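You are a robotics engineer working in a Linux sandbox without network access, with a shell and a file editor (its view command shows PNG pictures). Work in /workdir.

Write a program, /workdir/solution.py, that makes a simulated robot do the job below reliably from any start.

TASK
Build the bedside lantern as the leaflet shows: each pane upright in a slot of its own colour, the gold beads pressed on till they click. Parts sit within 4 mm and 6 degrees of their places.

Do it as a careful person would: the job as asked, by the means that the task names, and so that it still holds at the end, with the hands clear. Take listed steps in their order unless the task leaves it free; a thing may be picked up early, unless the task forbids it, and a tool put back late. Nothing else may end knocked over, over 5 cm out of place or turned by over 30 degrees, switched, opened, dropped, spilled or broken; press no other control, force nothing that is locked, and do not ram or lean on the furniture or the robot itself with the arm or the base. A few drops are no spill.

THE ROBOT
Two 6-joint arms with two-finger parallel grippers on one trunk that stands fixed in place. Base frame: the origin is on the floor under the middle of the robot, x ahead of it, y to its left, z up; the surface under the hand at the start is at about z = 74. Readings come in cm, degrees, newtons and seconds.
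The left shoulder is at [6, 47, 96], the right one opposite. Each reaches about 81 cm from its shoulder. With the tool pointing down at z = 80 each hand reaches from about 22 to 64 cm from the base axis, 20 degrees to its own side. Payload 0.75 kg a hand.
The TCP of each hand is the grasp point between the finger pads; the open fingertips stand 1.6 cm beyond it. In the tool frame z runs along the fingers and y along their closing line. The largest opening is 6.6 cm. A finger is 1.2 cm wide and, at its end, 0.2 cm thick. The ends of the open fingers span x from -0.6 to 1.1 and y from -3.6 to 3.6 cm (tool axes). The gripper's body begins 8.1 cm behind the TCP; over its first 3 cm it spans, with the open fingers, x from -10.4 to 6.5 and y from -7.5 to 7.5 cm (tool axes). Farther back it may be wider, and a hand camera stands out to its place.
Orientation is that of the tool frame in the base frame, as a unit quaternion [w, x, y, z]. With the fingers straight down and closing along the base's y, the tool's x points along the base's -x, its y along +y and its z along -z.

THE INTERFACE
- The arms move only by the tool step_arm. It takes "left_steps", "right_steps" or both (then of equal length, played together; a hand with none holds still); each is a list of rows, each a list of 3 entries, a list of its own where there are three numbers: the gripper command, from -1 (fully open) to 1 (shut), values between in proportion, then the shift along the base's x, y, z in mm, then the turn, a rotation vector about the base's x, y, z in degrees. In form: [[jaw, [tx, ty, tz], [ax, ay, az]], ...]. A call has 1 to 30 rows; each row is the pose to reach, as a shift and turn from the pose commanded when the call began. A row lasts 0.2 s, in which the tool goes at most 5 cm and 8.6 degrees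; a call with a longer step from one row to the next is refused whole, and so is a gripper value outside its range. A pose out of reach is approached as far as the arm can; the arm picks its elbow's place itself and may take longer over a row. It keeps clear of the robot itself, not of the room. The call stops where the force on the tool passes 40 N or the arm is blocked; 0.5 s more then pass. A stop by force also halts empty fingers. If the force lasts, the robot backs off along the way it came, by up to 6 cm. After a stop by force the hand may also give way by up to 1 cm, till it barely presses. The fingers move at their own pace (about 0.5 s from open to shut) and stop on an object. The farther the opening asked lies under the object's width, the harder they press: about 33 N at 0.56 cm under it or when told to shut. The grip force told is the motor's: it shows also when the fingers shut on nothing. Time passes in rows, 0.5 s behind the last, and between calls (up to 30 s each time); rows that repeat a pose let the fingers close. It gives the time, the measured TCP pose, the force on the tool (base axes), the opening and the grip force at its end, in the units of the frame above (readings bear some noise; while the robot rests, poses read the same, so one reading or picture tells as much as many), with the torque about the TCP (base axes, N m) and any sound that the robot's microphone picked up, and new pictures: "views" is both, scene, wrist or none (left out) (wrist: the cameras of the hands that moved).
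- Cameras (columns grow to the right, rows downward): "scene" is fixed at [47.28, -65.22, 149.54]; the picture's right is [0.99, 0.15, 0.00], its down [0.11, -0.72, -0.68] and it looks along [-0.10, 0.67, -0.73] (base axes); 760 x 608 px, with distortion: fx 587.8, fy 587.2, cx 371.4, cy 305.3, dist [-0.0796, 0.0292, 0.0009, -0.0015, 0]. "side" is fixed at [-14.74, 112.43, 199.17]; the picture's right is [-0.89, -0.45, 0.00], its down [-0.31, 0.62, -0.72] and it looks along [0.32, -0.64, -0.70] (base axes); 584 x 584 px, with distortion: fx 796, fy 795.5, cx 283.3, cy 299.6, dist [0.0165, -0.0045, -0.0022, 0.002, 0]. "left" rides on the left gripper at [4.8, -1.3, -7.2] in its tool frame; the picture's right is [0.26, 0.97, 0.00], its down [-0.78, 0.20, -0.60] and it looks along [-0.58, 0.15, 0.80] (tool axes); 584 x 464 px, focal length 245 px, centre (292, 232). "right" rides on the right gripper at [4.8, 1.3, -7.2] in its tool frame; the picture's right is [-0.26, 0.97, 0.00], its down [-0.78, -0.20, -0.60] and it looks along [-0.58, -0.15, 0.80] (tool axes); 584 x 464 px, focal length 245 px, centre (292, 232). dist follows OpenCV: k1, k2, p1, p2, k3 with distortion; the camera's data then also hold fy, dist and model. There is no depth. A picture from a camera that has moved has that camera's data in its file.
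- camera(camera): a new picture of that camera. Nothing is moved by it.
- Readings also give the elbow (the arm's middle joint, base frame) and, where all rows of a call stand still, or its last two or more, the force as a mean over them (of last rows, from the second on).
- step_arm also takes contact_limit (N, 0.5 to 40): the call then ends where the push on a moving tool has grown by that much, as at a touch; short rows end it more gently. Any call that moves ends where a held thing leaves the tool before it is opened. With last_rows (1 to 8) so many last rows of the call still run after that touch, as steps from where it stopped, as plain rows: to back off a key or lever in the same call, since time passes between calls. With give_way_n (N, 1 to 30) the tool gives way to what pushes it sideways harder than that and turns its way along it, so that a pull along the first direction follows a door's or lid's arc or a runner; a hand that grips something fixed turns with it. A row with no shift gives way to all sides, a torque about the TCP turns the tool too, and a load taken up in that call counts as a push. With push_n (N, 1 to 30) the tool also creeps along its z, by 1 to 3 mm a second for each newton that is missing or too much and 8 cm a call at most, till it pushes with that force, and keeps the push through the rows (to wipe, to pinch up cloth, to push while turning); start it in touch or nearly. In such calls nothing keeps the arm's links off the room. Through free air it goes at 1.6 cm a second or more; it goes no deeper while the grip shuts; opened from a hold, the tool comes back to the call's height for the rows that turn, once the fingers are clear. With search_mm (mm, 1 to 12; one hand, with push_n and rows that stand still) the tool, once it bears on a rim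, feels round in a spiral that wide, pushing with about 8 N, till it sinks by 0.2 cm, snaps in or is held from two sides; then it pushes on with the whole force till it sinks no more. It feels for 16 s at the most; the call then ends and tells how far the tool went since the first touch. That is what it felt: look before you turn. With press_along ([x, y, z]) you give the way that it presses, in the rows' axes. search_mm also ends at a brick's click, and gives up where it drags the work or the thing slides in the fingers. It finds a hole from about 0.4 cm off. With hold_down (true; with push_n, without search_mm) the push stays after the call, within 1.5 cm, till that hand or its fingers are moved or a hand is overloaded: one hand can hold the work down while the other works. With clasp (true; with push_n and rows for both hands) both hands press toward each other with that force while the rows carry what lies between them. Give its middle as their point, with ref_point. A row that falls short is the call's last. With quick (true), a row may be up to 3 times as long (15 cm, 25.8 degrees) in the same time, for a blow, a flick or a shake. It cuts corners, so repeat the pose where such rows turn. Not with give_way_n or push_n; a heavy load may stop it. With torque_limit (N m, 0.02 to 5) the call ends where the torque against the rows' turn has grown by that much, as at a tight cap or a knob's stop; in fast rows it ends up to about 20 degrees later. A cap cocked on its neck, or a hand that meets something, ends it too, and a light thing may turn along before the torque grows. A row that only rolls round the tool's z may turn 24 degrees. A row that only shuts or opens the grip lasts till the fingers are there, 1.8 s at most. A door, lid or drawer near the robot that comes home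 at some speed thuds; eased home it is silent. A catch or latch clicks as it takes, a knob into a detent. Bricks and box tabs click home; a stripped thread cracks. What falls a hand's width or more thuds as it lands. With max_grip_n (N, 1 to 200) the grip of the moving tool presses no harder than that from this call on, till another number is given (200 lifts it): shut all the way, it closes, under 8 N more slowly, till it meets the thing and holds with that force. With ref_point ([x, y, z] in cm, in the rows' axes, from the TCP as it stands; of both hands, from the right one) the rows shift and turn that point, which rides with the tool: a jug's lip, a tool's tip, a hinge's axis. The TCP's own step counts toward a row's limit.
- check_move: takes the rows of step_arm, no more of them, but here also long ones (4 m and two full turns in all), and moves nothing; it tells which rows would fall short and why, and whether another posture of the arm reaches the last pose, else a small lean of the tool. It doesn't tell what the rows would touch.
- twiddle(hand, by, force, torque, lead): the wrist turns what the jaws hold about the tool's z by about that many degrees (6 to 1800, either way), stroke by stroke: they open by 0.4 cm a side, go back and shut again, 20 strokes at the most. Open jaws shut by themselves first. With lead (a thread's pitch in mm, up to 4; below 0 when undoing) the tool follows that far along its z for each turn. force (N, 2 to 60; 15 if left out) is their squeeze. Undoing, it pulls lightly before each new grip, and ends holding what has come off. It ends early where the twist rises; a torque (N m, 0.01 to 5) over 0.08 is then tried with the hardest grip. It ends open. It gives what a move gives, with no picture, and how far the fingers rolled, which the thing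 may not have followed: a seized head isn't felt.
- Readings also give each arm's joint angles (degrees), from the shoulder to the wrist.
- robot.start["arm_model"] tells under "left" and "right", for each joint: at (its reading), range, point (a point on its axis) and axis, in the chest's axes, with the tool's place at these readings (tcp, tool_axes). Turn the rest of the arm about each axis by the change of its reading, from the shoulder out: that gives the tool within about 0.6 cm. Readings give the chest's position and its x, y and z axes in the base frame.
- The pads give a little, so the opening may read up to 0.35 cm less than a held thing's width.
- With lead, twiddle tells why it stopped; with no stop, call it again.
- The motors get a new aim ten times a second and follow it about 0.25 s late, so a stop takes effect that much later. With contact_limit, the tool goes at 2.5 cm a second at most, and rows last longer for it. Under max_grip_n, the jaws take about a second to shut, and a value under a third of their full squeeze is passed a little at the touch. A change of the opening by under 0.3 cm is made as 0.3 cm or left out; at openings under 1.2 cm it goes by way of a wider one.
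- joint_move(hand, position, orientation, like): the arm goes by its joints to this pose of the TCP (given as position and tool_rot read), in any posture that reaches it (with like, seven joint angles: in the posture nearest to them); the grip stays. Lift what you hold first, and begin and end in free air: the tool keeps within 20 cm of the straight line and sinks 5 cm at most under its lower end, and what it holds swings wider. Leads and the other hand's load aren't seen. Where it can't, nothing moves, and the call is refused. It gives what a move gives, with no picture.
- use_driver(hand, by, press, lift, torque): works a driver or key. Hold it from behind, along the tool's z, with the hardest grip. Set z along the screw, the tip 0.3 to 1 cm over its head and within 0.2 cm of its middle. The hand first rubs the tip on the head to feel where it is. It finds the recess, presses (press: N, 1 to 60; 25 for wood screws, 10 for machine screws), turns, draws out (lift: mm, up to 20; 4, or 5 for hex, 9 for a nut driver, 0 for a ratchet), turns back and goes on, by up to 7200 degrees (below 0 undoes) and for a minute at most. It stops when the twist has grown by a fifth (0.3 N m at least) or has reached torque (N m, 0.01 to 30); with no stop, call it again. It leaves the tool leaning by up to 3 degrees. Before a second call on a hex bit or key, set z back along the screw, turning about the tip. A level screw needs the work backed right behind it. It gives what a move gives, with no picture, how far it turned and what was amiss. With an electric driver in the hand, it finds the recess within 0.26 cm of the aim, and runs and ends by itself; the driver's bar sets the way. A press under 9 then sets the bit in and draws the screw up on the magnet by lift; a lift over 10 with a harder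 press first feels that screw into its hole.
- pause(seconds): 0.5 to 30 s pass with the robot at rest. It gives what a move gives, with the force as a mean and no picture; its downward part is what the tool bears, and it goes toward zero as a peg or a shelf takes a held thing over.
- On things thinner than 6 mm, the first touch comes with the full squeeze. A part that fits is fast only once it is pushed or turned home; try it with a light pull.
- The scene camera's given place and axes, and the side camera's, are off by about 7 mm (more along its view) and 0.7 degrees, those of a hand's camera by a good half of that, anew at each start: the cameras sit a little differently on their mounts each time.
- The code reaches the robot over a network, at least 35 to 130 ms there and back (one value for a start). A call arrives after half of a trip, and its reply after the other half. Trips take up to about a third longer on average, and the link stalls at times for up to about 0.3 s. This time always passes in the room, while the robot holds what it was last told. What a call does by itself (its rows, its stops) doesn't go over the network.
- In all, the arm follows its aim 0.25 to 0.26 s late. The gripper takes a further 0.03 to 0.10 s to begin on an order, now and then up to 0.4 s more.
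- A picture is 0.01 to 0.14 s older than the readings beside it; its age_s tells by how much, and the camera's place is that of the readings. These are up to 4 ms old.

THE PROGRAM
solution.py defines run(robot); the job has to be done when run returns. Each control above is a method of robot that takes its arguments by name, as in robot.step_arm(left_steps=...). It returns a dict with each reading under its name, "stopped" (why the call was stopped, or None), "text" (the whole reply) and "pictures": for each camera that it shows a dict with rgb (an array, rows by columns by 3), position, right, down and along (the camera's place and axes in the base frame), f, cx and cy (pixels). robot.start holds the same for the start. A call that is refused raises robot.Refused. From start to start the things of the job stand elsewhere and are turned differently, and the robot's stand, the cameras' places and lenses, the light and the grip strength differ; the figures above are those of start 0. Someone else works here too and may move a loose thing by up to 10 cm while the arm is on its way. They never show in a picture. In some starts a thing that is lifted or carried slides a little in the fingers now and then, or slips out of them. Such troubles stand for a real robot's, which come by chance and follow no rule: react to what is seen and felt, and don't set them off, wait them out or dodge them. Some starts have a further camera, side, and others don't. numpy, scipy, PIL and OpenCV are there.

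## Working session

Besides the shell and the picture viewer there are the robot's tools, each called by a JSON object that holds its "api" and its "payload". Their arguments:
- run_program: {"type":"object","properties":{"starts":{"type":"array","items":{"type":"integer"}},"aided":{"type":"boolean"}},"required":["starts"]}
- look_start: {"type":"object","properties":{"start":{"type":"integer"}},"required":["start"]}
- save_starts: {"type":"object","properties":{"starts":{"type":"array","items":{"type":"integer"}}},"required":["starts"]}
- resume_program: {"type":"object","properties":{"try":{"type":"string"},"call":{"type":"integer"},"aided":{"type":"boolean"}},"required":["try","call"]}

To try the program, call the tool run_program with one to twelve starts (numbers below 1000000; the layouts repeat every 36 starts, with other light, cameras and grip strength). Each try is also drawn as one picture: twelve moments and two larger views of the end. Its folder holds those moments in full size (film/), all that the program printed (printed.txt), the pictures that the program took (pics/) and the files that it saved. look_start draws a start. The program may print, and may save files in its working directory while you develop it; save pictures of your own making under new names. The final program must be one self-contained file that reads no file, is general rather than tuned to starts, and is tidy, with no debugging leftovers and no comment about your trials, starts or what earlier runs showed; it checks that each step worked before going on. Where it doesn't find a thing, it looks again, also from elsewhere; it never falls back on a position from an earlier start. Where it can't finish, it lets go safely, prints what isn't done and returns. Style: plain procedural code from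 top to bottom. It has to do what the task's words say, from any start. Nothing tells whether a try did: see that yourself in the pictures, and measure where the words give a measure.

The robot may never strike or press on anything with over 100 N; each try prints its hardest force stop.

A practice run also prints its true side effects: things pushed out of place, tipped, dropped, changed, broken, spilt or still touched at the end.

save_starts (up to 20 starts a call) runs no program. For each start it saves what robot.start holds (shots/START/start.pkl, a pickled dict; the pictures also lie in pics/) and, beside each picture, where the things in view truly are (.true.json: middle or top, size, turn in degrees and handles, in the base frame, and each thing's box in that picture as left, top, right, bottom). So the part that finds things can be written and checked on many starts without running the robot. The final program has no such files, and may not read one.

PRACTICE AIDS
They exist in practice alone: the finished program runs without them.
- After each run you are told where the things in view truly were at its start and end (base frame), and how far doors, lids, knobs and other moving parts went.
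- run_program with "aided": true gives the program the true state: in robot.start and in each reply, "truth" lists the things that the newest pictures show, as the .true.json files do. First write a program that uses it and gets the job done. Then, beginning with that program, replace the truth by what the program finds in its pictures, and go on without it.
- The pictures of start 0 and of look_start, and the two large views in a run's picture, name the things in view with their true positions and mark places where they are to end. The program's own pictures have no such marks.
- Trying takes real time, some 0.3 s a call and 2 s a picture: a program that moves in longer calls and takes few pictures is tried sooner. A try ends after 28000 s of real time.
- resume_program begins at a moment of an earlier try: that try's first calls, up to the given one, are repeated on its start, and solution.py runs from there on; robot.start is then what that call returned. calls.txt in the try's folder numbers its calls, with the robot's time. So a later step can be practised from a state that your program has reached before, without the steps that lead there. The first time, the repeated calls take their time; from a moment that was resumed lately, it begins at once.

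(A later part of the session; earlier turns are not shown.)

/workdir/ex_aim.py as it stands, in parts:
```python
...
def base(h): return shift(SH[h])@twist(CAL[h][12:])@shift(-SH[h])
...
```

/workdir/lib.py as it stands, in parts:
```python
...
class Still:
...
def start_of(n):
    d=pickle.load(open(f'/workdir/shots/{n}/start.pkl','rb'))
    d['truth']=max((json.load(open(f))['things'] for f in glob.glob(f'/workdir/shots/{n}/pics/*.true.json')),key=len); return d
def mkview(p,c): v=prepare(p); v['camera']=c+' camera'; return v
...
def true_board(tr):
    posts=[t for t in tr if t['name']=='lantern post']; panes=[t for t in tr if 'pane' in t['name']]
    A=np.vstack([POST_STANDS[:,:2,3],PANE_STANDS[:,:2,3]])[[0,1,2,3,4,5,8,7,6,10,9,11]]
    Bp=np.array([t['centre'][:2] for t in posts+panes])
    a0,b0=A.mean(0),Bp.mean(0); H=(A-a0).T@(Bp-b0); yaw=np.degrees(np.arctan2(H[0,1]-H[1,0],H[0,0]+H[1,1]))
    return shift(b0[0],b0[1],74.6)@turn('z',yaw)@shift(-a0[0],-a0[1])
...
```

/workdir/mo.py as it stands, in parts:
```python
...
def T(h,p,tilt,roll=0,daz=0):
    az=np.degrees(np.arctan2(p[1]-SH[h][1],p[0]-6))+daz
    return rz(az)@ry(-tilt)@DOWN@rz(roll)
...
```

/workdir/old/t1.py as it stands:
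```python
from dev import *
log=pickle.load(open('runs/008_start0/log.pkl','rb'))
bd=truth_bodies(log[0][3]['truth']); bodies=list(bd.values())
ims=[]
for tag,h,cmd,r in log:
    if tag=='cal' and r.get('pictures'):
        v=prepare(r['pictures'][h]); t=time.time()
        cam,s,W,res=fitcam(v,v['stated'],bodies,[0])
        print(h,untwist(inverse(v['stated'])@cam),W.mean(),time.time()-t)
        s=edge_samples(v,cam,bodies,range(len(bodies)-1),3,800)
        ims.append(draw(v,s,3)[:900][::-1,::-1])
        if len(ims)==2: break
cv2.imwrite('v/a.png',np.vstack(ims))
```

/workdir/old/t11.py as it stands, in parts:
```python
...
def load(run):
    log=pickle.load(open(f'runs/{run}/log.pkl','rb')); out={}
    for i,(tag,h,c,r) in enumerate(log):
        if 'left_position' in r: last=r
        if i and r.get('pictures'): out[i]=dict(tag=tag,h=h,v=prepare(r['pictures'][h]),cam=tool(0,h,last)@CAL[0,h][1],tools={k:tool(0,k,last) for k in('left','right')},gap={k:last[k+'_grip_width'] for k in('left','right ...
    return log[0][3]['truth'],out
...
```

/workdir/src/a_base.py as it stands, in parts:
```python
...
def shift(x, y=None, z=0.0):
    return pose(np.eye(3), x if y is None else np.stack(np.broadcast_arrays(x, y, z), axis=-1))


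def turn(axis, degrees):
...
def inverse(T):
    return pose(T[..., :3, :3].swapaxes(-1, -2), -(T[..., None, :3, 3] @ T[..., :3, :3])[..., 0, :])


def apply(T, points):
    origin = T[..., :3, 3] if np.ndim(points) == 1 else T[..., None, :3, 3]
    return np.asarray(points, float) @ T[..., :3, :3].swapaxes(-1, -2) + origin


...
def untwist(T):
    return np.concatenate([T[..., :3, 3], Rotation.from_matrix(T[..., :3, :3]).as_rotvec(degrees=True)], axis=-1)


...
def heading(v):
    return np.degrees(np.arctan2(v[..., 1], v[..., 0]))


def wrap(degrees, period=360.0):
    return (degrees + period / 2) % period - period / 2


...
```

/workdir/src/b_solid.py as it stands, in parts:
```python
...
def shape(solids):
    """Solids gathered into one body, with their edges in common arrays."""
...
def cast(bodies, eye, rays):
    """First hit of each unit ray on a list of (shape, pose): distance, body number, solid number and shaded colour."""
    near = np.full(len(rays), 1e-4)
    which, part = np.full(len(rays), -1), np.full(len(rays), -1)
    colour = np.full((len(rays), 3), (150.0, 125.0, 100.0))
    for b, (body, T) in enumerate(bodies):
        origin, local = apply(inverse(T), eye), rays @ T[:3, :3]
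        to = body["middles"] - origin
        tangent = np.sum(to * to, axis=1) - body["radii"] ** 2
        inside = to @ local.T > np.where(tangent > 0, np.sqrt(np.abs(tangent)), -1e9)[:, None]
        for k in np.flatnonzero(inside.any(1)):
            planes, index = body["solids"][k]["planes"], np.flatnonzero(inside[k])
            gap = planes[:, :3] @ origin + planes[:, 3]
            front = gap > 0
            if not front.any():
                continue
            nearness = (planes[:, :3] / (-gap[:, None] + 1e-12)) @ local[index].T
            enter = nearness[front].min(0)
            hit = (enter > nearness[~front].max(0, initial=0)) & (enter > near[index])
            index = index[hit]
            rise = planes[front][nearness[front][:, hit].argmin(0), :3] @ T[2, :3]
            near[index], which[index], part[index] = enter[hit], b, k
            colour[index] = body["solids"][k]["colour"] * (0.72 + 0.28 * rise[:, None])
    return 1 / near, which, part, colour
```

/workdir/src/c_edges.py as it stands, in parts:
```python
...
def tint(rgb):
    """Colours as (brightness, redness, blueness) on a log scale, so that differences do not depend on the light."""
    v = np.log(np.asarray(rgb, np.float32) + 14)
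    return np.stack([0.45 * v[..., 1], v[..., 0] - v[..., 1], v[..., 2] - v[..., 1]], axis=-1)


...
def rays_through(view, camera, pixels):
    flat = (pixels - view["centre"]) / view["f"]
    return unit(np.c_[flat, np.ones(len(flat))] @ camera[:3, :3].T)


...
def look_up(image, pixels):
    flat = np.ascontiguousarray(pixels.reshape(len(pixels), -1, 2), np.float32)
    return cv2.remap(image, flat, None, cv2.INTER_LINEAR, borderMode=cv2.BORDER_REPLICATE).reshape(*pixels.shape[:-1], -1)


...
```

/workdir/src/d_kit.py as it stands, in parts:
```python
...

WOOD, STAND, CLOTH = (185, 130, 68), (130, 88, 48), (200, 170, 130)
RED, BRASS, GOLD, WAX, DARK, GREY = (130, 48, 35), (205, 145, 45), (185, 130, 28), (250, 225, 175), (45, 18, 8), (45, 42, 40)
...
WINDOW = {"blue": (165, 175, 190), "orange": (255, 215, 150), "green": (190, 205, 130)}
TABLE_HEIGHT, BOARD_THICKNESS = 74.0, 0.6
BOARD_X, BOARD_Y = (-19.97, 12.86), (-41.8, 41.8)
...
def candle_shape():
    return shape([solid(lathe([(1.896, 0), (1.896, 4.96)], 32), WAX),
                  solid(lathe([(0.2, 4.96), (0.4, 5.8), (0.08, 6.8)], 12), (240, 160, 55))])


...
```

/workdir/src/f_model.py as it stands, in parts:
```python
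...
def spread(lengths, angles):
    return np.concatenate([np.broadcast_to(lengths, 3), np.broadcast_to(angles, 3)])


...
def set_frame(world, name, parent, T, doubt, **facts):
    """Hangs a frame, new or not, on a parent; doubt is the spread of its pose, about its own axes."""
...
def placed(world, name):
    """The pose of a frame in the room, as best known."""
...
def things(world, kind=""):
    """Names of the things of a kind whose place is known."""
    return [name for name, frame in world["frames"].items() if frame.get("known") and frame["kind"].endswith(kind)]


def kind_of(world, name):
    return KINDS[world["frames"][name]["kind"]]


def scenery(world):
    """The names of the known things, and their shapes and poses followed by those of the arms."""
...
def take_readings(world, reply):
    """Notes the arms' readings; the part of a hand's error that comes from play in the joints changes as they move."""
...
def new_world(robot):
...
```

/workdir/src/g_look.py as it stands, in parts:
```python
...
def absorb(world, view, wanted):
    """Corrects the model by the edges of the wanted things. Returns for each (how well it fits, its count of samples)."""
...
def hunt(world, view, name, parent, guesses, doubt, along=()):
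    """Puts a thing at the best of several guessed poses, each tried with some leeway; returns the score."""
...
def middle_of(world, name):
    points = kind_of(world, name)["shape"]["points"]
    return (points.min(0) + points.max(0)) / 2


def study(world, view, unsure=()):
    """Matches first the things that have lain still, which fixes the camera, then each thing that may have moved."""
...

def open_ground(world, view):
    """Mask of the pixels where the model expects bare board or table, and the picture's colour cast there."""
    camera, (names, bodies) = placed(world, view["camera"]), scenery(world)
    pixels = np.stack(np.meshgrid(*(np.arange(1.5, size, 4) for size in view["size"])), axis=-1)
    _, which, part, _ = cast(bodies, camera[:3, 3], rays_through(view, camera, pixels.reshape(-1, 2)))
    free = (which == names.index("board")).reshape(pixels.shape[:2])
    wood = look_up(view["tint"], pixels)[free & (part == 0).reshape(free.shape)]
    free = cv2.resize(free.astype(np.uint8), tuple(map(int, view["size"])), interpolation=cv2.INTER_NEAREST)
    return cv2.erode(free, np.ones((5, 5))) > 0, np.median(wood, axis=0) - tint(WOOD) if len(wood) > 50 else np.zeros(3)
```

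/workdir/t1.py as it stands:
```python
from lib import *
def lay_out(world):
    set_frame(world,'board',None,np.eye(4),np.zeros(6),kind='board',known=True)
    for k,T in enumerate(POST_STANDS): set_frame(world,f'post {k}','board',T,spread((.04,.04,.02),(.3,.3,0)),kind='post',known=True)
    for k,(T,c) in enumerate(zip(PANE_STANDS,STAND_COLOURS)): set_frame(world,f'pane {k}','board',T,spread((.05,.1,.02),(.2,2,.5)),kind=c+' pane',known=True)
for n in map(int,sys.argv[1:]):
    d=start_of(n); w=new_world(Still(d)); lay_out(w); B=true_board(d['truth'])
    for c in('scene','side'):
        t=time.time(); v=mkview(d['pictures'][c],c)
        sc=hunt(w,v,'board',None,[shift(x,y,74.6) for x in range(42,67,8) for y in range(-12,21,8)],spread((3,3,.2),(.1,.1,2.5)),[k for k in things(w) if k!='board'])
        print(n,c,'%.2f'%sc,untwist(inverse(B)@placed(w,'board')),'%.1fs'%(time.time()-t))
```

```bash
cd /workdir && cat > t3.py <<'E'
from lib import *
exec(open('t1.py').read().split('for n in')[0])
import collections
CAL=pickle.load(open('cal.pkl','rb'))
col=collections.defaultdict(list)
def from_truth(w,tr):
    B=true_board(tr)
    for t in tr:
        for k in('plinth','candle','roof'):
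            if k in t['name']: set_frame(w,k,'board',inverse(B)@shift(t['centre'][0],t['centre'][1],74.6)@turn('z',t['yaw']+90),spread((.2,.2,.02),(.1,.1,1 if k!='candle' else 0)),kind=k,known=True)
    return B
if __name__=='__main__':
  for st in (0,4,14):
    log=pickle.load(open(f'runs/008_start{st}/log.pkl','rb')); d=log[0][3]; w=new_world(Still(d)); lay_out(w); B=from_truth(w,d['truth'])
    v=mkview(d['pictures']['scene'],'scene')
    hunt(w,v,'board',None,[shift(x,y,74.6) for x in range(42,67,8) for y in range(-12,21,8)],spread((3,3,.2),(.1,.1,2.5)),[k for k in things(w) if k!='board']); study(w,v)
    n=0
    for i,(tag,h,c,r) in enumerate(log):
        if 'left_position' in r: take_readings(w,r)
        for c,p in (r.get('pictures') or {}).items():
            t=time.time(); v=mkview(p,c); before=placed(w,'board'); cb=placed(w,c+' camera'); f=study(w,v)
            e=untwist(inverse(inverse(before)@cb)@inverse(placed(w,'board'))@placed(w,c+' camera'))
            if st==4 or n%8==0: print(st,i,c,'%.1fs'%(time.time()-t),e,'n',len(f),'mean %.2f min %.2f'%(np.mean([x[0] for x in f.values()]),min(x[0] for x in f.values())) if f else '')
            n+=1
            if c in HANDS:
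                cam=placed(w,c+' camera'); names,bodies=scenery(w)
                px=np.stack(np.meshgrid(np.arange(4,580,5.),np.arange(4,460,5.)),-1).reshape(-1,2)
                _,which,part,colr=cast(bodies,cam[:3,3],rays_through(v,cam,px)); rgb=look_up(v['rgb'],px[:,None])[:,0]
                m=(which==0)&(part==0)
                if m.sum()<200: continue
                gain=np.array([150,110,70])/np.median(rgb[m],0)
                for b,nm in enumerate(names):
                    for k in np.unique(part[which==b]):
                        m=(which==b)&(part==k); base=bodies[b][0]['solids'][k]['colour']; sh=colr[m,0]/base[0]
                        for lab,mm in(('top',sh>.92),('side',sh<.8)):
                            if mm.sum()>5: col[w['frames'][nm]['kind'],tuple(base.astype(int).tolist()),lab].append(np.median(rgb[m][mm],0)*gain)
    for h in HANDS: print(h,w['error'][w['frames'][h+' joints']['slot']],CAL[st,h][0][:6],w['error'][w['frames'][h+' camera']['slot']])
    print('board',untwist(inverse(B)@placed(w,'board')))
  for k,x in sorted(col.items()): print(k,len(x),np.median(x,0).round(),np.std(x,0).round())
E
export OMP_NUM_THREADS=1 OPENBLAS_NUM_THREADS=1; python3 t3.py
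```

```text
0 0 scene 0.1s [-0.04 -0.01  0.02 -0.01  0.02 -0.02] n 15 mean 0.58 min 0.48
0 7 left 0.1s [-0.08  0.05  0.05 -0.12  0.16 -0.18] n 13 mean 0.62 min 0.41
0 15 left 0.1s [ 0.    0.01 -0.07  0.03  0.04  0.11] n 11 mean 0.62 min 0.50
0 24 right 0.1s [ 0.11 -0.02  0.2  -0.26 -0.01  0.35] n 9 mean 0.59 min 0.50
0 32 right 0.1s [-0.    0.01  0.   -0.06  0.25 -0.14] n 6 mean 0.67 min 0.59
0 41 left 0.1s [ 0.   -0.    0.    0.    0.   -0.01] n 10 mean 0.59 min 0.43
left [ 0.29 -0.45  0.49 -0.63  1.11 -0.76] [-0.13 -0.18  0.31  0.66  1.06  0.76] [ 0.08 -0.06 -0.6  -0.27  0.04 -0.05]
right [ 1.3  -0.73 -0.61 -4.49  0.25 -2.89] [ 0.83 -0.5  -0.78 -4.54  0.26 -2.59] [-0.17  0.24 -0.13  0.09 -0.06  0.02]
board [-0.24 -0.09  0.11 -0.06 -0.01  0.09]
4 0 scene 0.1s [ 0.01  0.08  0.04  0.03 -0.    0.01] n 16 mean 0.61 min 0.54
4 0 right 0.1s [-0.24 -0.36 -0.56 -0.41  0.47  0.5 ] n 13 mean 0.58 min 0.43
4 0 left 0.1s [-0.26  0.   -0.36  1.7  -0.44 -6.02] n 9 mean 0.58 min 0.26
4 0 side 0.1s [ 0.04  0.33  0.46 -0.14  0.54 -0.15] n 16 mean 0.57 min 0.49
4 3 left 0.1s [-0.03  0.08 -0.32 -0.15  0.08  0.09] n 9 mean 0.64 min 0.49
4 4 left 0.1s [ 0.18 -0.33 -0.13 -0.1   0.55 -0.01] n 12 mean 0.64 min 0.50
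4 5 left 0.1s [-0.05  0.12  0.17 -0.07 -0.1  -0.06] n 12 mean 0.61 min 0.46
4 6 left 0.1s [-0.03 -0.03 -0.06 -0.08 -0.19  0.04] n 7 mean 0.67 min 0.59
4 7 left 0.1s [-0.03 -0.02 -0.08 -0.14  0.22 -0.16] n 11 mean 0.60 min 0.42
4 8 left 0.1s [ 0.06 -0.02  0.07  0.08 -0.03  0.18] n 8 mean 0.64 min 0.57
4 9 left 0.1s [-0.01 -0.02 -0.01 -0.02  0.19 -0.08] n 8 mean 0.64 min 0.54
4 10 left 0.1s [-0.04  0.04  0.02 -0.06 -0.09 -0.19] n 11 mean 0.57 min 0.27
4 11 left 0.1s [ 0.   -0.06  0.03  0.17  0.03  0.11] n 8 mean 0.67 min 0.54
4 12 left 0.1s [ 0.03  0.06  0.03 -0.02 -0.16 -0.08] n 13 mean 0.65 min 0.52
4 13 left 0.1s [ 0.06  0.01 -0.04  0.23 -0.2   0.24] n 11 mean 0.65 min 0.49
4 14 left 0.1s [-0.01 -0.04 -0.01 -0.02 -0.14  0.17] n 8 mean 0.63 min 0.55
4 15 left 0.1s [-0.03 -0.02  0.01 -0.07  0.08 -0.1 ] n 11 mean 0.66 min 0.53
4 17 left 0.1s [ 0.01  0.03  0.06 -0.04  0.01 -0.05] n 10 mean 0.59 min 0.49
4 18 left 0.1s [-0.02  0.03 -0.02 -0.1  -0.07  0.  ] n 6 mean 0.63 min 0.54
4 19 left 0.1s [-0.02 -0.01 -0.01  0.12 -0.04 -0.11] n 5 mean 0.64 min 0.52
4 21 right 0.1s [-0.38  0.1  -0.1   0.09 -0.01  0.09] n 7 mean 0.68 min 0.59
4 22 right 0.1s [-0.14  0.27  0.32 -0.46 -0.01  0.01] n 8 mean 0.64 min 0.56
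4 24 right 0.1s [ 0.27 -0.05  0.31 -0.67 -0.17  0.1 ] n 9 mean 0.60 min 0.54
4 25 right 0.1s [ 0.02 -0.02 -0.02  0.1   0.07 -0.07] n 9 mean 0.59 min 0.43
4 26 right 0.1s [-0.02  0.01 -0.06  0.14 -0.08  0.29] n 7 mean 0.63 min 0.53
4 27 right 0.1s [ 0.03  0.    0.04 -0.    0.13 -0.12] n 10 mean 0.59 min 0.43
4 28 right 0.1s [-0.03  0.05  0.06  0.14  0.07  0.12] n 7 mean 0.65 min 0.57
4 29 right 0.1s [-0.05  0.01  0.    0.17 -0.14  0.19] n 8 mean 0.52 min 0.06
4 31 right 0.1s [ 0.    0.01  0.01  0.03  0.03 -0.04] n 9 mean 0.61 min 0.47
4 33 right 0.1s [-0.05 -0.04  0.01 -0.13 -0.06 -0.08] n 8 mean 0.64 min 0.52
4 35 right 0.1s [-0.01  0.01  0.03 -0.14  0.05 -0.01] n 6 mean 0.66 min 0.60
4 36 right 0.1s [ 0.04  0.03  0.03 -0.11  0.04  0.06] n 6 mean 0.60 min 0.52
4 37 right 0.1s [ 0.01 -0.03  0.07 -0.17 -0.11 -0.11] n 9 mean 0.61 min 0.39
4 38 right 0.1s [ 0.03  0.01  0.08 -0.06  0.12 -0.01] n 9 mean 0.68 min 0.58
4 39 right 0.1s [-0.01  0.   -0.01 -0.03  0.06 -0.06] n 7 mean 0.69 min 0.60
4 40 right 0.1s [ 0.02  0.02  0.08 -0.21  0.   -0.03] n 12 mean 0.56 min 0.39
4 42 left 0.1s [-0.03 -0.02  0.05 -0.01 -0.18 -0.04] n 10 mean 0.61 min 0.48
4 43 left 0.1s [-0.02 -0.03  0.02  0.01 -0.04 -0.  ] n 10 mean 0.61 min 0.49
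4 44 left 0.1s [-0.01 -0.    0.01 -0.07 -0.02 -0.03] n 10 mean 0.61 min 0.49
4 45 left 0.1s [-0.01 -0.01  0.   -0.01 -0.03 -0.  ] n 10 mean 0.61 min 0.50
4 46 left 0.1s [-0.01 -0.02 -0.    0.05  0.01  0.03] n 10 mean 0.61 min 0.47
4 47 left 0.1s [-0.01  0.    0.    0.01 -0.12 -0.05] n 10 mean 0.62 min 0.45
4 48 right 0.1s [ 0.01 -0.09  0.05 -0.05  0.   -0.07] n 10 mean 0.53 min 0.42
4 49 right 0.1s [ 0.01 -0.02  0.01  0.03  0.    0.09] n 10 mean 0.51 min 0.42
4 50 right 0.1s [ 0.   -0.02  0.01  0.   -0.01  0.03] n 11 mean 0.52 min 0.26
4 51 right 0.1s [-0.   -0.01  0.01 -0.   -0.02 -0.  ] n 11 mean 0.53 min 0.42
4 52 right 0.1s [-0.   -0.01  0.02 -0.01  0.    0.01] n 11 mean 0.54 min 0.41
4 53 right 0.1s [-0.   -0.01  0.01  0.    0.01  0.01] n 11 mean 0.54 min 0.42
left [ 0.87 -0.22 -0.07 -3.34 -2.04 -3.1 ] [-0.56 -0.14 -0.08  3.25 -2.14  3.13] [-0.4  -0.12  0.03 -0.1   0.06  0.01]
right [ 0.01  0.13 -0.18 -0.05 -0.52  0.13] [ 0.1   0.69 -0.5   0.09 -0.54  0.62] [-0.53  0.12 -0.38 -0.08  0.09  0.28]
board [ 0.37 -0.09  0.05 -0.03 -0.02 -0.06]
14 0 scene 0.1s [ 0.15 -0.01  0.06 -0.   -0.04  0.  ] n 16 mean 0.58 min 0.47
14 8 left 0.1s [-0.02  0.03 -0.05  0.08 -0.05 -0.03] n 10 mean 0.59 min 0.35
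14 16 left 0.1s [-0.02 -0.03  0.   -0.18  0.06 -0.15] n 11 mean 0.64 min 0.52
14 25 right 0.1s [-0.02  0.09  0.03 -0.12 -0.06  0.02] n 6 mean 0.70 min 0.64
14 33 right 0.1s [-0.02  0.02 -0.   -0.06  0.14 -0.17] n 5 mean 0.65 min 0.61
14 42 left 0.1s [-0.   -0.01  0.    0.03  0.05  0.05] n 9 mean 0.62 min 0.52
left [ 0.19  0.13  0.08 -0.09  0.2  -6.04] [-0.02  0.57 -0.12  0.06  0.28  6.05] [-0.19 -0.38 -0.65 -0.51 -0.27 -0.32]
right [-0.74  0.16 -0.98  4.13  1.51 -0.55] [-0.57  0.57 -1.13  4.06  1.53 -0.46] [ 0.2  -0.13  0.36 -0.17 -0.1  -0.14]
board [-0.24  0.28  0.02 -0.04 -0.01  0.22]
('blue pane', (70, 105, 165), 'side') 152 [51. 63. 86.] [10. 11. 16.]
('blue pane', (70, 105, 165), 'top') 50 [ 62.  94. 146.] [16. 15. 17.]
('blue pane', (165, 175, 190), 'side') 148 [128. 137. 138.] [46. 44. 38.]
('board', (130, 88, 48), 'side') 205 [79. 53. 27.] [18. 14.  9.]
('board', (130, 88, 48), 'top') 170 [92. 64. 40.] [17. 12. 10.]
('board', (185, 130, 68), 'side') 15 [134. 105.  70.] [10.  9.  7.]
('board', (185, 130, 68), 'top') 138 [150. 110.  70.] [0. 0. 0.]
('board', (200, 170, 130), 'side') 1 [128. 111.  89.] [0. 0. 0.]
('board', (200, 170, 130), 'top') 138 [184. 161. 135.] [17. 15. 14.]
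('candle', (250, 225, 175), 'side') 115 [125.  99.  71.] [25. 23. 19.]
('candle', (250, 225, 175), 'top') 101 [227. 209. 175.] [38. 38. 33.]
('green pane', (70, 145, 55), 'side') 112 [78. 98. 48.] [18. 16. 11.]
('green pane', (70, 145, 55), 'top') 24 [ 76. 127.  61.] [ 8. 12.  8.]
('green pane', (190, 205, 130), 'side') 109 [139. 146.  92.] [23. 28. 20.]
('orange pane', (225, 115, 45), 'side') 127 [160.  82.  25.] [29. 15.  7.]
('orange pane', (225, 115, 45), 'top') 45 [229. 121.  42.] [25. 19. 17.]
('orange pane', (255, 215, 150), 'side') 112 [189. 130.  75.] [33. 32. 24.]
('plinth', (45, 18, 8), 'top') 117 [36. 13.  3.] [ 9. 10.  7.]
('plinth', (70, 105, 165), 'side') 244 [30. 44. 76.] [13. 13. 18.]
('plinth', (70, 105, 165), 'top') 197 [ 75. 100. 151.] [15. 12. 16.]
('plinth', (70, 145, 55), 'side') 231 [30. 41. 15.] [11. 13.  8.]
('plinth', (70, 145, 55), 'top') 190 [ 81. 127.  71.] [14. 15. 14.]
('plinth', (130, 48, 35), 'side') 126 [75. 39. 23.] [13.  8.  6.]
('plinth', (130, 48, 35), 'top') 269 [104.  55.  47.] [12. 15. 16.]
('plinth', (205, 145, 45), 'side') 399 [71. 30.  6.] [11.  8.  5.]
('plinth', (205, 145, 45), 'top') 306 [195. 152.  74.] [39. 47. 45.]
('plinth', (225, 115, 45), 'side') 217 [106.  45.  10.] [32. 17.  7.]
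('plinth', (225, 115, 45), 'top') 174 [208. 120.  65.] [22. 15. 16.]
('post', (130, 48, 35), 'side') 371 [67. 29. 16.] [16. 10.  7.]
('post', (130, 48, 35), 'top') 132 [95. 43. 32.] [17. 17. 18.]
('roof', (130, 48, 35), 'side') 56 [70. 32. 16.] [15. 11.  9.]
('roof', (130, 48, 35), 'top') 169 [121.  55.  43.] [15. 10. 11.]
('roof', (205, 145, 45), 'side') 19 [90. 34.  4.] [10.  6.  2.]
```

```bash
cd /workdir && ls src && wc -l src/*
python3 - <<'E'
import re
p='/workdir/src/d_kit.py'; s=open(p).read()
a=s.index('WOOD, STAND'); b=s.index('TABLE_HEIGHT,')
s=s[:a]+'''WOOD, STAND, CLOTH, WAX = (150, 110, 70), (105, 72, 42), (184, 161, 135), (222, 196, 158)
RED, BRASS, GOLD, DARK, GREY = (108, 49, 35), (175, 115, 35), (150, 100, 22), (36, 13, 3), (45, 42, 40)
FRAME = {"blue": (70, 97, 148), "orange": (220, 117, 45), "green": (88, 130, 65)}
WINDOW = {"blue": (190, 200, 205), "orange": (255, 195, 120), "green": (205, 215, 140)}
'''+s[b:]
s=s.replace('(240, 160, 55)','(225, 145, 50)')
open(p,'w').write(s)
p='/workdir/src/b_solid.py'; s=open(p).read()
s=s.replace('(0.72 + 0.28 * rise[:, None])','(0.62 + 0.38 * np.maximum(rise[:, None], -0.3))').replace('(150.0, 125.0, 100.0)','(150.0, 125.0, 100.0)')
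open(p,'w').write(s)
E
export OMP_NUM_THREADS=1 OPENBLAS_NUM_THREADS=1; python3 t3.py | grep -E "^(0|14|left|right|board) "
```

```text
a_base.py
b_solid.py
c_edges.py
d_kit.py
e_arm.py
f_model.py
g_look.py
   75 src/a_base.py
   69 src/b_solid.py
  107 src/c_edges.py
   88 src/d_kit.py
   46 src/e_arm.py
  126 src/f_model.py
  116 src/g_look.py
  627 total
0 0 scene 0.1s [-0.05  0.02  0.03  0.01  0.03 -0.04] n 16 mean 0.59 min 0.44
0 7 left 0.1s [-0.08  0.05  0.05 -0.12  0.16 -0.18] n 13 mean 0.69 min 0.52
0 15 left 0.1s [-0.    0.01 -0.07  0.03  0.04  0.11] n 11 mean 0.65 min 0.52
0 24 right 0.1s [ 0.11 -0.02  0.21 -0.27 -0.02  0.37] n 9 mean 0.62 min 0.53
0 32 right 0.1s [-0.01  0.01  0.   -0.05  0.25 -0.14] n 6 mean 0.67 min 0.59
0 41 left 0.1s [ 0.   -0.    0.01  0.   -0.   -0.01] n 10 mean 0.62 min 0.46
left [ 0.25 -0.44  0.48 -0.63  1.12 -0.76] [-0.13 -0.18  0.31  0.66  1.06  0.76] [ 0.08 -0.06 -0.61 -0.27  0.04 -0.04]
right [ 1.26 -0.72 -0.61 -4.49  0.26 -2.89] [ 0.83 -0.5  -0.78 -4.54  0.26 -2.59] [-0.17  0.24 -0.14  0.08 -0.05  0.02]
board [-0.27 -0.23  0.11 -0.07 -0.02  0.05]
left [ 0.86 -0.21 -0.07 -3.33 -2.03 -3.11] [-0.56 -0.14 -0.08  3.25 -2.14  3.13] [-0.4  -0.11  0.02 -0.1   0.07  0.01]
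right [ 0.01  0.14 -0.17 -0.05 -0.51  0.13] [ 0.1   0.69 -0.5   0.09 -0.54  0.62] [-0.53  0.12 -0.38 -0.08  0.09  0.29]
board [ 0.24 -0.06  0.05 -0.03 -0.01 -0.05]
14 0 scene 0.1s [ 0.15  0.01  0.06  0.   -0.05  0.  ] n 16 mean 0.62 min 0.51
14 8 left 0.1s [-0.02  0.02 -0.04  0.07 -0.06 -0.02] n 10 mean 0.61 min 0.32
14 16 left 0.1s [-0.02 -0.03  0.   -0.17  0.05 -0.16] n 11 mean 0.66 min 0.56
14 25 right 0.1s [-0.02  0.09  0.03 -0.12 -0.06  0.03] n 6 mean 0.71 min 0.65
14 33 right 0.1s [-0.02  0.02 -0.   -0.06  0.13 -0.16] n 5 mean 0.67 min 0.64
14 42 left 0.1s [-0.   -0.01  0.    0.04  0.05  0.05] n 9 mean 0.64 min 0.55
left [ 0.21  0.13  0.08 -0.09  0.2  -6.05] [-0.02  0.57 -0.12  0.06  0.28  6.05] [-0.19 -0.38 -0.64 -0.51 -0.27 -0.33]
right [-0.71  0.17 -0.97  4.13  1.51 -0.55] [-0.57  0.57 -1.13  4.06  1.53 -0.46] [ 0.2  -0.13  0.36 -0.18 -0.11 -0.14]
board [-0.26  0.36  0.03 -0.04 -0.01  0.26]
```

```bash
cd /workdir && python3 - <<'E'
p='/workdir/src/g_look.py'; s=open(p).read()
s=s[:s.index('def open_ground')]+'''def open_ground(world, view):
    """The picture's colours without their cast, and how far each is from the bare board or table expected there."""
    camera, (names, bodies) = placed(world, view["camera"]), scenery(world)
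    pixels = np.stack(np.meshgrid(*(np.arange(1.5, size, 4) for size in view["size"])), axis=-1)
    _, which, part, _ = cast(bodies, camera[:3, 3], rays_through(view, camera, pixels.reshape(-1, 2)))
    ground = np.where(which == names.index("board"), part, -1).reshape(pixels.shape[:2])
    wood = look_up(view["tint"], pixels)[ground == 0]
    colours = view["tint"] - (np.median(wood, axis=0) - tint(WOOD) if len(wood) > 50 else 0)
    ground = cv2.resize(ground.astype(np.float32), tuple(map(int, view["size"])), interpolation=cv2.INTER_NEAREST)
    unlike = np.where(ground == 1, colour_distance(colours, CLOTH), colour_distance(colours, WOOD))
    return colours, unlike * (cv2.erode(ground, np.ones((5, 5))) >= 0)


def colour_distance(colours, rgb):
    return np.min([np.linalg.norm(colours - tint(shade * np.array(rgb)), axis=-1) for shade in (1.2, 0.9, 0.65, 0.45)], axis=0)


def colour_spots(world, view, ground, kind):
    """The rays, in the board's frame, to patches of the kind's colour that the model does not explain; largest first."""
    colours, unlike = ground
    mask = (colour_distance(colours, KINDS[kind]["colour"]) < np.minimum(0.8 * unlike - 0.03, 0.35)).astype(np.uint8)
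    _, _, stats, centres = cv2.connectedComponentsWithStats(cv2.morphologyEx(mask, cv2.MORPH_CLOSE, np.ones((3, 3))))
    camera = inverse(placed(world, "board")) @ placed(world, view["camera"])
    rays, eye = rays_through(view, camera, centres[1:]), camera[:3, 3]
    distance = (eye[2] - 1.0) / np.maximum(-rays[:, 2], 0.01)
    spots, area = eye + rays * distance[:, None], stats[1:, cv2.CC_STAT_AREA] * (distance / view["f"]) ** 2
    outline = np.prod(np.sort(np.ptp(KINDS[kind]["shape"]["points"], axis=0))[1:])
    fair = (area > 0.12 * outline) & (area < 2.5 * outline) & (distance < 0.2 * view["f"])
    fair &= (np.abs(spots[:, 0] + 4) < 22) & (np.abs(spots[:, 1]) < 56)
    return [(eye, rays[k]) for k in np.argsort(-area) if fair[k]]


def ground_height(x, y):
    """Height of the board or table at a place in the board's frame."""
    return 0.0 if BOARD_X[0] < x < BOARD_X[1] and BOARD_Y[0] < y < BOARD_Y[1] else -BOARD_THICKNESS


def resting_guesses(world, name, eye, ray):
    """Poses in the board's frame in which the thing could rest with its middle on the ray."""
    kind, guesses = kind_of(world, name), []
    for rest in kind["rests"]:
        height = apply(rest, middle_of(world, name))[2]
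        x, y, _ = eye + ray * (height - eye[2]) / ray[2]
        x, y, z = eye + ray * (height + ground_height(x, y) - eye[2]) / ray[2]
        yaws = np.arange(0, kind["period"], 20) if rest[2, 2] > 0.5 else np.arange(0, 360, 30)
        guesses += list(shift(x, y, z - height) @ turn("z", yaws) @ rest)
    return guesses


def missing(world, kind=""):
    return [name for name, frame in world["frames"].items() if frame.get("known") is False and frame["kind"].endswith(kind)]


def discover(world, view):
    """Looks in a studied picture for the things whose place is not known."""
    ground = None
    for kind in dict.fromkeys(world["frames"][name]["kind"] for name in missing(world)):
        ground = ground or open_ground(world, view)
        leeway = 0.3 + 0.12 * np.ptp(KINDS[kind]["shape"]["points"], axis=0).max()
        for eye, ray in colour_spots(world, view, ground, kind)[:8]:
            if not missing(world, kind):
                break
            name, before = missing(world, kind)[0], (world["error"].copy(), world["cov"].copy())
            score = hunt(world, view, name, "board", resting_guesses(world, name, eye, ray), spread((leeway, leeway, 0.03), (0.3, 0.3, 10)))
            fit, count = absorb(world, view, [name]).get(name, (0, 0))
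            middles = [apply(placed(world, other), middle_of(world, other)) for other in things(world, kind)]
            twins = np.linalg.norm(middles - apply(placed(world, name), middle_of(world, name)), axis=1) < 1.5
            DEBUG(name, view["camera"], score, fit, count, apply(placed(world, name), middle_of(world, name)))
            if fit > 0.52 and count >= 14 and twins.sum() == 1:
                ground = None if not missing(world) else open_ground(world, view)
            else:
                world["frames"][name]["known"] = False
                world["error"], world["cov"] = before


def lay_out(world, view):
    """Enters the kit in the model and finds the board by the posts and panes that stand on it."""
    set_frame(world, "board", None, np.eye(4), np.zeros(6), kind="board", known=True)
    for k in range(6):
        set_frame(world, f"post {k}", "board", POST_STANDS[k], spread((0.04, 0.04, 0.02), (0.3, 0.3, 0)),
                  kind="post", known=True)
        set_frame(world, f"pane {k}", "board", PANE_STANDS[k], spread((0.05, 0.1, 0.02), (0.2, 2, 0.5)),
                  kind=STAND_COLOURS[k] + " pane", known=True)
    for name in ["plinth", "roof", "candle"] + [f"bead {k}" for k in range(6)]:
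        set_frame(world, name, "board", np.eye(4), np.zeros(6), kind=name.split()[0], known=False)
    guesses = [shift(x, y, TABLE_HEIGHT + BOARD_THICKNESS) for x in range(38, 71, 8) for y in range(-20, 29, 8)]
    return hunt(world, view, "board", None, guesses, spread((3, 3, 0.2), (0.1, 0.1, 2.5)), things(world, "post") + things(world, "pane"))
'''
open(p,'w').write(s)
E
echo "def DEBUG(*a): pass" >> lib.py
cat > t4.py <<'E'
from lib import *
import lib
L=[]
lib.DEBUG=lambda *a:L.append(a)
for n in map(int,sys.argv[1:]):
    t0=time.time(); d=start_of(n); w=new_world(Still(d)); B=true_board(d['truth']); L.clear()
    V={c:mkview(p,c) for c,p in d['pictures'].items()}
    lay_out(w,V['scene'])
    for c in('scene','side','left','right'): study(w,V[c]); discover(w,V[c])
    C=B@inverse(placed(w,'board')); o=''
    for k in('plinth','roof','candle','bead'):
        t=[t for t in d['truth'] if k in t['name']]
        if not t: continue
        t=t[0]; e=[(np.linalg.norm(apply(C@placed(w,m),middle_of(w,m))-t['centre']),m) for m in things(w,k)]
        if not e: o+=f' {k} MISSING'; continue
        e,m=min(e); T=C@placed(w,m); o+=f' {k} {e:.2f}'
        if k in('plinth','roof'): o+='/%.1f'%wrap(heading(T[:,0])-t['yaw']-90,KINDS[k]['period'])
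    print(n,o,'beads',len(things(w,'bead')),'%.0fs'%(time.time()-t0),' '.join('%s%s %.2f/%.2f/%d'%(a[0][:2],a[1][1],*a[2:5]) for a in L))
E
export OMP_NUM_THREADS=1 OPENBLAS_NUM_THREADS=1; (python3 t4.py $(seq 0 17) > v/o1.txt &  python3 t4.py $(seq 18 35) > v/o2.txt; wait); cut -c1-260 v/o1.txt v/o2.txt
```

```text
0  plinth 0.05/-0.0 roof 0.09/-0.0 candle 0.07 bead 0.31 beads 6 4s plc 0.08/0.08/288 plc 0.50/0.55/256 roc 0.57/0.59/186 cac 0.70/0.68/59 bec 0.87/0.74/16 bec 0.86/0.73/18 bec 0.82/0.79/15 bec 0.86/0.72/15 bec 0.90/0.68/24 bec 0.53/0.55/14
1  plinth 0.05/-0.0 roof 0.14/0.4 candle 0.12 bead 0.20 beads 6 4s plc 0.10/0.14/258 roc 0.68/0.64/194 cac 0.77/0.80/6 cac 0.36/0.36/51 cac 0.52/0.57/54 bec 0.78/0.56/21 bec 0.77/0.56/19 bec 0.73/0.63/17 bec 0.85/0.60/18 bec 0.75/0.72/17 bec 0.64/0.42/19 bec 0
2  plinth 0.06/0.1 roof 0.11/-0.3 candle 0.10 bead 0.11 beads 6 5s plc 0.11/0.15/252 roc 0.62/0.69/192 cac 0.37/0.36/48 cac 0.56/0.60/55 bec 0.81/0.56/15 bec 0.78/0.49/19 bec 0.75/0.54/15 bec 0.75/0.35/15 bec 0.69/0.52/18 bec 0.80/0.71/17 bec 0.63/0.36/16 bec 
3  plinth MISSING roof 0.13/-0.2 candle 0.04 bead 8.79 beads 6 4s cac 0.25/0.17/38 cac 0.36/0.38/46 cac 0.23/0.31/39 cac 0.57/0.58/48 bec 0.81/0.70/15 bec 0.81/0.66/13 bec 0.87/0.66/14 bec 0.74/0.61/18 bec 0.81/0.70/19 bec 0.78/0.63/16 bec 0.48/0.38/16 bec 0.6
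4  plinth MISSING roof 0.14/-0.2 candle 42.02 bead 0.18 beads 6 4s cac 0.19/0.17/33 cac 0.24/0.03/27 cac 0.30/0.28/49 cac 0.43/0.79/18 bec 0.80/0.59/14 bec 0.90/0.58/18 bec 0.77/0.74/17 bec 0.62/0.45/16 bec 0.87/0.73/11 bec 0.49/0.38/16 pli 0.11/0.12/295 roi 0
5  plinth MISSING roof 0.11/-0.1 candle 0.08 bead 0.19 beads 6 4s plc 0.08/0.09/276 plc 0.42/0.49/257 roc 0.55/0.61/190 cac 0.59/0.58/41 bec 0.88/0.54/17 bec 0.79/0.54/16 bec 0.78/0.64/19 bec 0.65/0.50/12 bec 0.61/0.38/14 bec 0.78/0.57/16 bec 0.88/0.76/16 bec 
6  plinth 0.07/-0.1 roof 0.08/0.2 candle 2.22 bead 0.22 beads 6 4s plc 0.08/0.05/252 roc 0.20/0.28/99 cac 0.25/0.29/44 cac 0.43/0.24/29 cac 0.35/0.07/36 bec 0.89/0.68/15 bec 0.86/0.80/18 bec 0.90/0.81/18 bec 0.92/0.72/18 bec 0.85/0.76/15 bec 0.51/0.56/6 bec 0.
7  plinth 0.05/-0.0 roof 0.10/0.1 candle 0.06 bead 0.08 beads 6 4s plc 0.09/0.11/270 plc 0.46/0.50/247 roc 0.69/0.65/189 cac 0.72/0.65/52 bec 0.63/0.42/16 bec 0.94/0.65/18 bec 0.67/0.49/15 bec 0.93/0.68/19 bec 0.74/0.55/15 bec 0.91/0.70/15 bec 0.77/0.45/14 bec
8  plinth 0.10/0.0 roof 0.12/-0.0 candle 0.10 bead 0.14 beads 6 4s cac 0.65/0.60/42 bec 0.79/0.61/21 bec 0.91/0.65/16 bec 0.85/0.73/20 bec 0.89/0.70/21 bec 0.80/0.70/20 bec 0.69/0.46/16 bec 0.62/0.42/17 bec 0.74/0.52/17 pli 0.08/0.11/300 pli 0.48/0.58/209 roi 
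9  plinth 0.08/-0.2 roof 0.08/0.5 candle 0.05 bead 0.20 beads 6 4s plc 0.10/0.13/260 plc 0.57/0.65/280 roc 0.59/0.65/185 cac 0.63/0.62/58 bec 0.88/0.81/17 bec 0.90/0.75/18 bec 0.91/0.74/19 bec 0.89/0.67/19 bec 0.81/0.68/14 bec 0.64/0.35/15 bei 0.84/0.61/16
10  plinth MISSING roof 0.09/0.2 candle 0.06 bead 14.96 beads 6 4s plc 0.10/0.11/257 plc 0.47/0.51/224 roc 0.66/0.60/192 cac 0.65/0.69/41 bec 0.72/0.58/15 bec 0.72/0.48/15 bec 0.70/0.54/16 bec 0.73/0.67/15 bec 0.87/0.68/18 bec 0.62/0.39/16 bec 0.94/0.81/15 bec
11  plinth 0.08/0.0 roof 0.10/0.0 candle 0.07 bead 0.08 beads 6 4s plc 0.10/0.11/294 plc 0.56/0.58/271 roc 0.69/0.65/184 cac 0.65/0.71/55 bec 0.92/0.69/17 bec 0.90/0.61/19 bec 0.91/0.65/15 bec 0.91/0.69/17 bec 0.88/0.67/17 bec 0.91/0.53/12 bei 0.97/0.74/16
12  plinth MISSING roof 0.13/-0.0 candle 0.07 bead 14.53 beads 6 4s plc 0.09/0.11/270 plc 0.47/0.51/244 roc 0.64/0.65/186 cac 0.71/0.69/57 bec 0.95/0.81/18 bec 0.87/0.74/13 bec 0.68/0.54/18 bec 0.81/0.75/16 bec 0.91/0.80/16 bec 0.67/0.54/16 bec 0.96/0.73/16
13  plinth 0.05/0.1 roof 0.12/0.1 candle 0.08 bead 0.12 beads 6 4s plc 0.47/0.54/243 cac 0.39/0.22/56 cac 0.39/0.17/23 cac 0.73/0.74/45 bec 0.80/0.77/15 bec 0.92/0.71/16 bec 0.88/0.72/17 bec 0.92/0.74/15 bec 0.80/0.56/20 roi 0.73/0.72/178 bei 0.95/0.62/15
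14  plinth MISSING roof 0.06/-0.4 candle 15.33 bead 0.31 beads 6 4s cai 0.35/0.28/45 cai 0.52/0.43/15 bei 0.94/0.72/17 bei 0.70/0.51/16 bei 0.94/0.76/16 bei 0.56/0.32/16 bei 0.92/0.66/17 bei 0.67/0.41/15 bei 0.81/0.61/16 bei 0.62/0.45/16 cae 0.38/0.32/58 cae 0
15  plinth 0.06/-0.1 roof 0.11/-0.3 candle 0.08 bead 0.36 beads 6 4s plc 0.11/0.12/288 plc 0.50/0.54/268 roc 0.60/0.59/185 cac 0.66/0.69/49 bec 0.92/0.70/16 bec 0.93/0.65/17 bec 0.88/0.73/12 bec 0.77/0.67/16 bei 0.88/0.61/15 bei 0.82/0.48/16 bee 0.91/0.70/19 b
16  plinth 0.11/-0.3 roof 0.07/0.0 candle 0.07 bead 0.23 beads 6 4s plc 0.43/0.53/225 cac 0.12/0.22/29 cac 0.70/0.64/40 bec 0.83/0.67/16 bec 0.87/0.73/12 bec 0.77/0.74/16 bec 0.91/0.69/20 bec 0.81/0.70/15 bec 0.73/0.51/14 roi 0.53/0.66/177 bei 0.88/0.79/14 bei
17  plinth 0.02/0.0 roof MISSING candle 0.02 bead 0.10 beads 5 3s bei 0.84/0.78/15 bei 0.72/0.50/17 bei 0.71/0.78/15 bei 0.72/0.47/17 ple 0.20/0.52/255 bee 0.83/0.71/24 cai 0.53/0.56/59 bei 0.89/0.70/25 bei 0.86/0.73/22
18  plinth MISSING roof 0.05/-0.0 candle 0.11 bead 0.13 beads 6 4s plc 0.10/0.14/275 plc 0.48/0.52/251 roc 0.72/0.69/189 cac 0.69/0.73/56 bec 0.88/0.60/19 bec 0.93/0.66/16 bec 0.55/0.49/17 bec 0.80/0.62/17 bec 0.58/0.51/14 bec 0.90/0.77/12 bec 0.68/0.58/15 bec
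19  plinth 0.08/0.7 roof 0.13/0.1 candle 0.10 bead 0.17 beads 6 4s plc 0.11/0.11/264 plc 0.42/0.59/281 roc 0.59/0.64/192 cac 0.04/0.12/27 cac 0.54/0.61/48 bec 0.85/0.63/15 bec 0.76/0.43/16 bec 0.82/0.69/16 bec 0.76/0.76/16 bec 0.94/0.60/15 bei 0.91/0.76/16 bei
20  plinth 0.06/0.6 roof 0.07/0.1 candle 0.06 bead 15.39 beads 6 4s plc 0.12/0.13/246 roc 0.61/0.67/187 cac 0.28/0.21/67 cac 0.61/0.63/54 bec 0.65/0.51/17 bec 0.67/0.47/20 bec 0.79/0.68/15 bec 0.86/0.73/15 bec 0.69/0.61/18 bec 0.83/0.69/18 bec 0.80/0.65/19 bec
21  plinth MISSING roof 0.09/-0.5 candle 0.05 bead 0.09 beads 6 4s plc 0.10/0.12/268 plc 0.45/0.49/254 roc 0.65/0.70/186 cac 0.70/0.69/51 bec 0.71/0.52/15 bec 0.81/0.45/15 bec 0.87/0.65/14 bec 0.91/0.71/17 bec 0.62/0.49/15 bec 0.75/0.54/15 bec 0.76/0.65/15 bec
22  plinth 0.04/0.4 roof 0.12/-0.0 candle 0.08 bead 0.13 beads 6 4s plc 0.09/0.13/269 plc 0.44/0.48/251 roc 0.64/0.66/186 cac 0.63/0.65/45 bec 0.59/0.34/16 bec 0.68/0.45/16 bec 0.67/0.56/16 bec 0.66/0.62/15 bec 0.84/0.71/19 bec 0.86/0.71/18 bec 0.72/0.58/14 be
23  plinth 0.06/-0.1 roof 0.14/-0.1 candle 0.08 bead 0.21 beads 6 4s cac 0.35/0.02/32 cac 0.29/0.23/53 cac 0.34/0.32/46 bec 0.71/0.54/15 bec 0.77/0.62/18 bec 0.71/0.64/18 bec 0.83/0.65/15 bec 0.82/0.64/17 bec 0.68/0.69/18 pli 0.10/0.13/297 roi 0.57/0.69/185 ca
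24  plinth 0.05/0.0 roof 0.16/-0.2 candle 0.08 bead 0.12 beads 6 3s plc 0.12/0.13/255 roc 0.68/0.62/185 cac 0.68/0.64/46 bec 0.93/0.78/14 bec 0.81/0.64/15 pli 0.50/0.57/282 bei 0.98/0.75/15 bei 0.91/0.56/14 bei 0.82/0.65/16 bei 0.90/0.61/16
25  plinth MISSING roof 0.09/-0.5 candle 0.07 bead 0.23 beads 6 4s plc 0.09/0.11/264 plc 0.45/0.51/251 roc 0.70/0.67/174 cac 0.69/0.69/53 bec 0.89/0.70/16 bec 0.95/0.73/18 bec 0.87/0.72/17 bec 0.88/0.76/15 bec 0.86/0.68/19 bec 0.65/0.45/18 bec 0.69/0.50/17 bec
26  plinth 0.06/0.4 roof MISSING candle 0.07 bead 0.18 beads 6 3s plc 0.47/0.57/260 cac 0.16/0.10/31 cac 0.58/0.67/37 bec 0.79/0.75/17 bec 0.71/0.74/17 bec 0.84/0.69/19 bec 0.82/0.63/15 bec 0.78/0.57/16 bec 0.82/0.73/19
27  plinth MISSING roof 0.14/0.2 candle 0.10 bead 0.20 beads 6 4s plc 0.09/0.09/263 plc 0.33/0.52/113 roc 0.59/0.66/158 cac 0.65/0.68/42 bec 0.93/0.70/15 bec 0.94/0.65/19 bec 0.70/0.50/16 bec 0.59/0.43/17 bec 0.87/0.68/17 bec 0.74/0.54/16 bec 0.94/0.33/20 bei 
28  plinth 0.11/-0.3 roof 0.13/0.2 candle 0.14 bead 0.27 beads 6 3s plc 0.10/0.11/287 plc 0.52/0.58/260 roc 0.58/0.59/184 cac 0.61/0.71/56 bec 0.89/0.74/15 bec 0.92/0.73/15 bec 0.77/0.66/20 bec 0.74/0.55/16 bec 0.86/0.53/15 bei 0.87/0.70/19
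29  plinth MISSING roof 0.10/-0.1 candle 0.07 bead 0.41 beads 6 4s plc 0.10/0.10/257 roc 0.59/0.64/192 cac 0.72/0.71/55 bec 0.83/0.68/16 bec 0.92/0.71/15 bec 0.79/0.65/17 bec 0.92/0.71/17 bec 0.85/0.75/15 bec 0.71/0.49/18 bec 0.63/0.57/20 pli 0.34/0.49/160
30  plinth 0.07/0.1 roof 0.10/0.1 candle 0.06 bead 0.29 beads 6 4s plc 0.09/0.10/267 plc 0.46/0.49/243 roc 0.58/0.62/190 cac 0.64/0.63/55 bec 0.64/0.56/15 bec 0.75/0.58/16 bec 0.72/0.65/17 bec 0.89/0.66/14 bec 0.59/0.61/16 bec 0.79/0.67/17 pli 0.46/0.59/297
31  plinth MISSING roof 0.04/-0.4 candle 0.02 bead 12.16 beads 6 4s cac 0.36/0.31/27 cac 0.77/0.69/45 bec 0.82/0.72/13 bec 0.95/0.79/16 bec 0.87/0.66/16 bec 0.86/0.78/15 bec 0.81/0.61/22 bec 0.92/0.71/16 bec 0.59/0.49/15 pli 0.12/0.17/86 roi 0.57/0.69/45 bei 0
32  plinth MISSING roof MISSING candle 1.60 bead 0.16 beads 6 4s cac 0.20/0.28/43 cac 0.25/0.21/27 cac 0.37/0.33/45 bec 0.83/0.45/19 bec 0.80/0.74/19 bec 0.86/0.65/18 bec 0.74/0.58/15 bec 0.57/0.46/15 bec 0.71/0.45/17 bec 0.77/0.59/17 bec 0.70/0.63/17 cai 0.40
33  plinth 0.06/-0.0 roof 0.05/0.2 candle 0.06 bead 3.86 beads 4 4s ple 0.53/0.56/235 bee 0.80/0.70/23 bee 0.88/0.77/30 bee 0.74/0.77/13 bee 0.79/0.77/12 roi 0.36/0.62/95 cai 0.67/0.71/56 bei 0.85/0.68/28 bei 0.96/0.74/29 bei 0.89/0.83/10
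34  plinth MISSING roof 0.12/-0.4 candle 0.09 bead 9.67 beads 6 4s plc 0.09/0.12/266 plc 0.49/0.51/257 roc 0.61/0.60/190 cac 0.66/0.66/58 bec 0.64/0.54/19 bec 0.90/0.64/13 bec 0.72/0.39/17 bec 0.77/0.63/18 bec 0.72/0.56/16 bec 0.93/0.67/18 bec 0.84/0.64/18 bec
35  plinth MISSING roof MISSING candle MISSING bead 0.18 beads 6 4s cac 0.29/0.24/36 cac 0.23/0.18/42 bec 0.72/0.49/20 bec 0.93/0.53/17 bec 0.86/0.70/19 bec 0.71/0.60/13 bec 0.79/0.55/15 bec 0.64/0.60/9 bec 0.75/0.51/16 bec 0.75/0.51/15 bei 0.97/0.81/14 bei 0.
```

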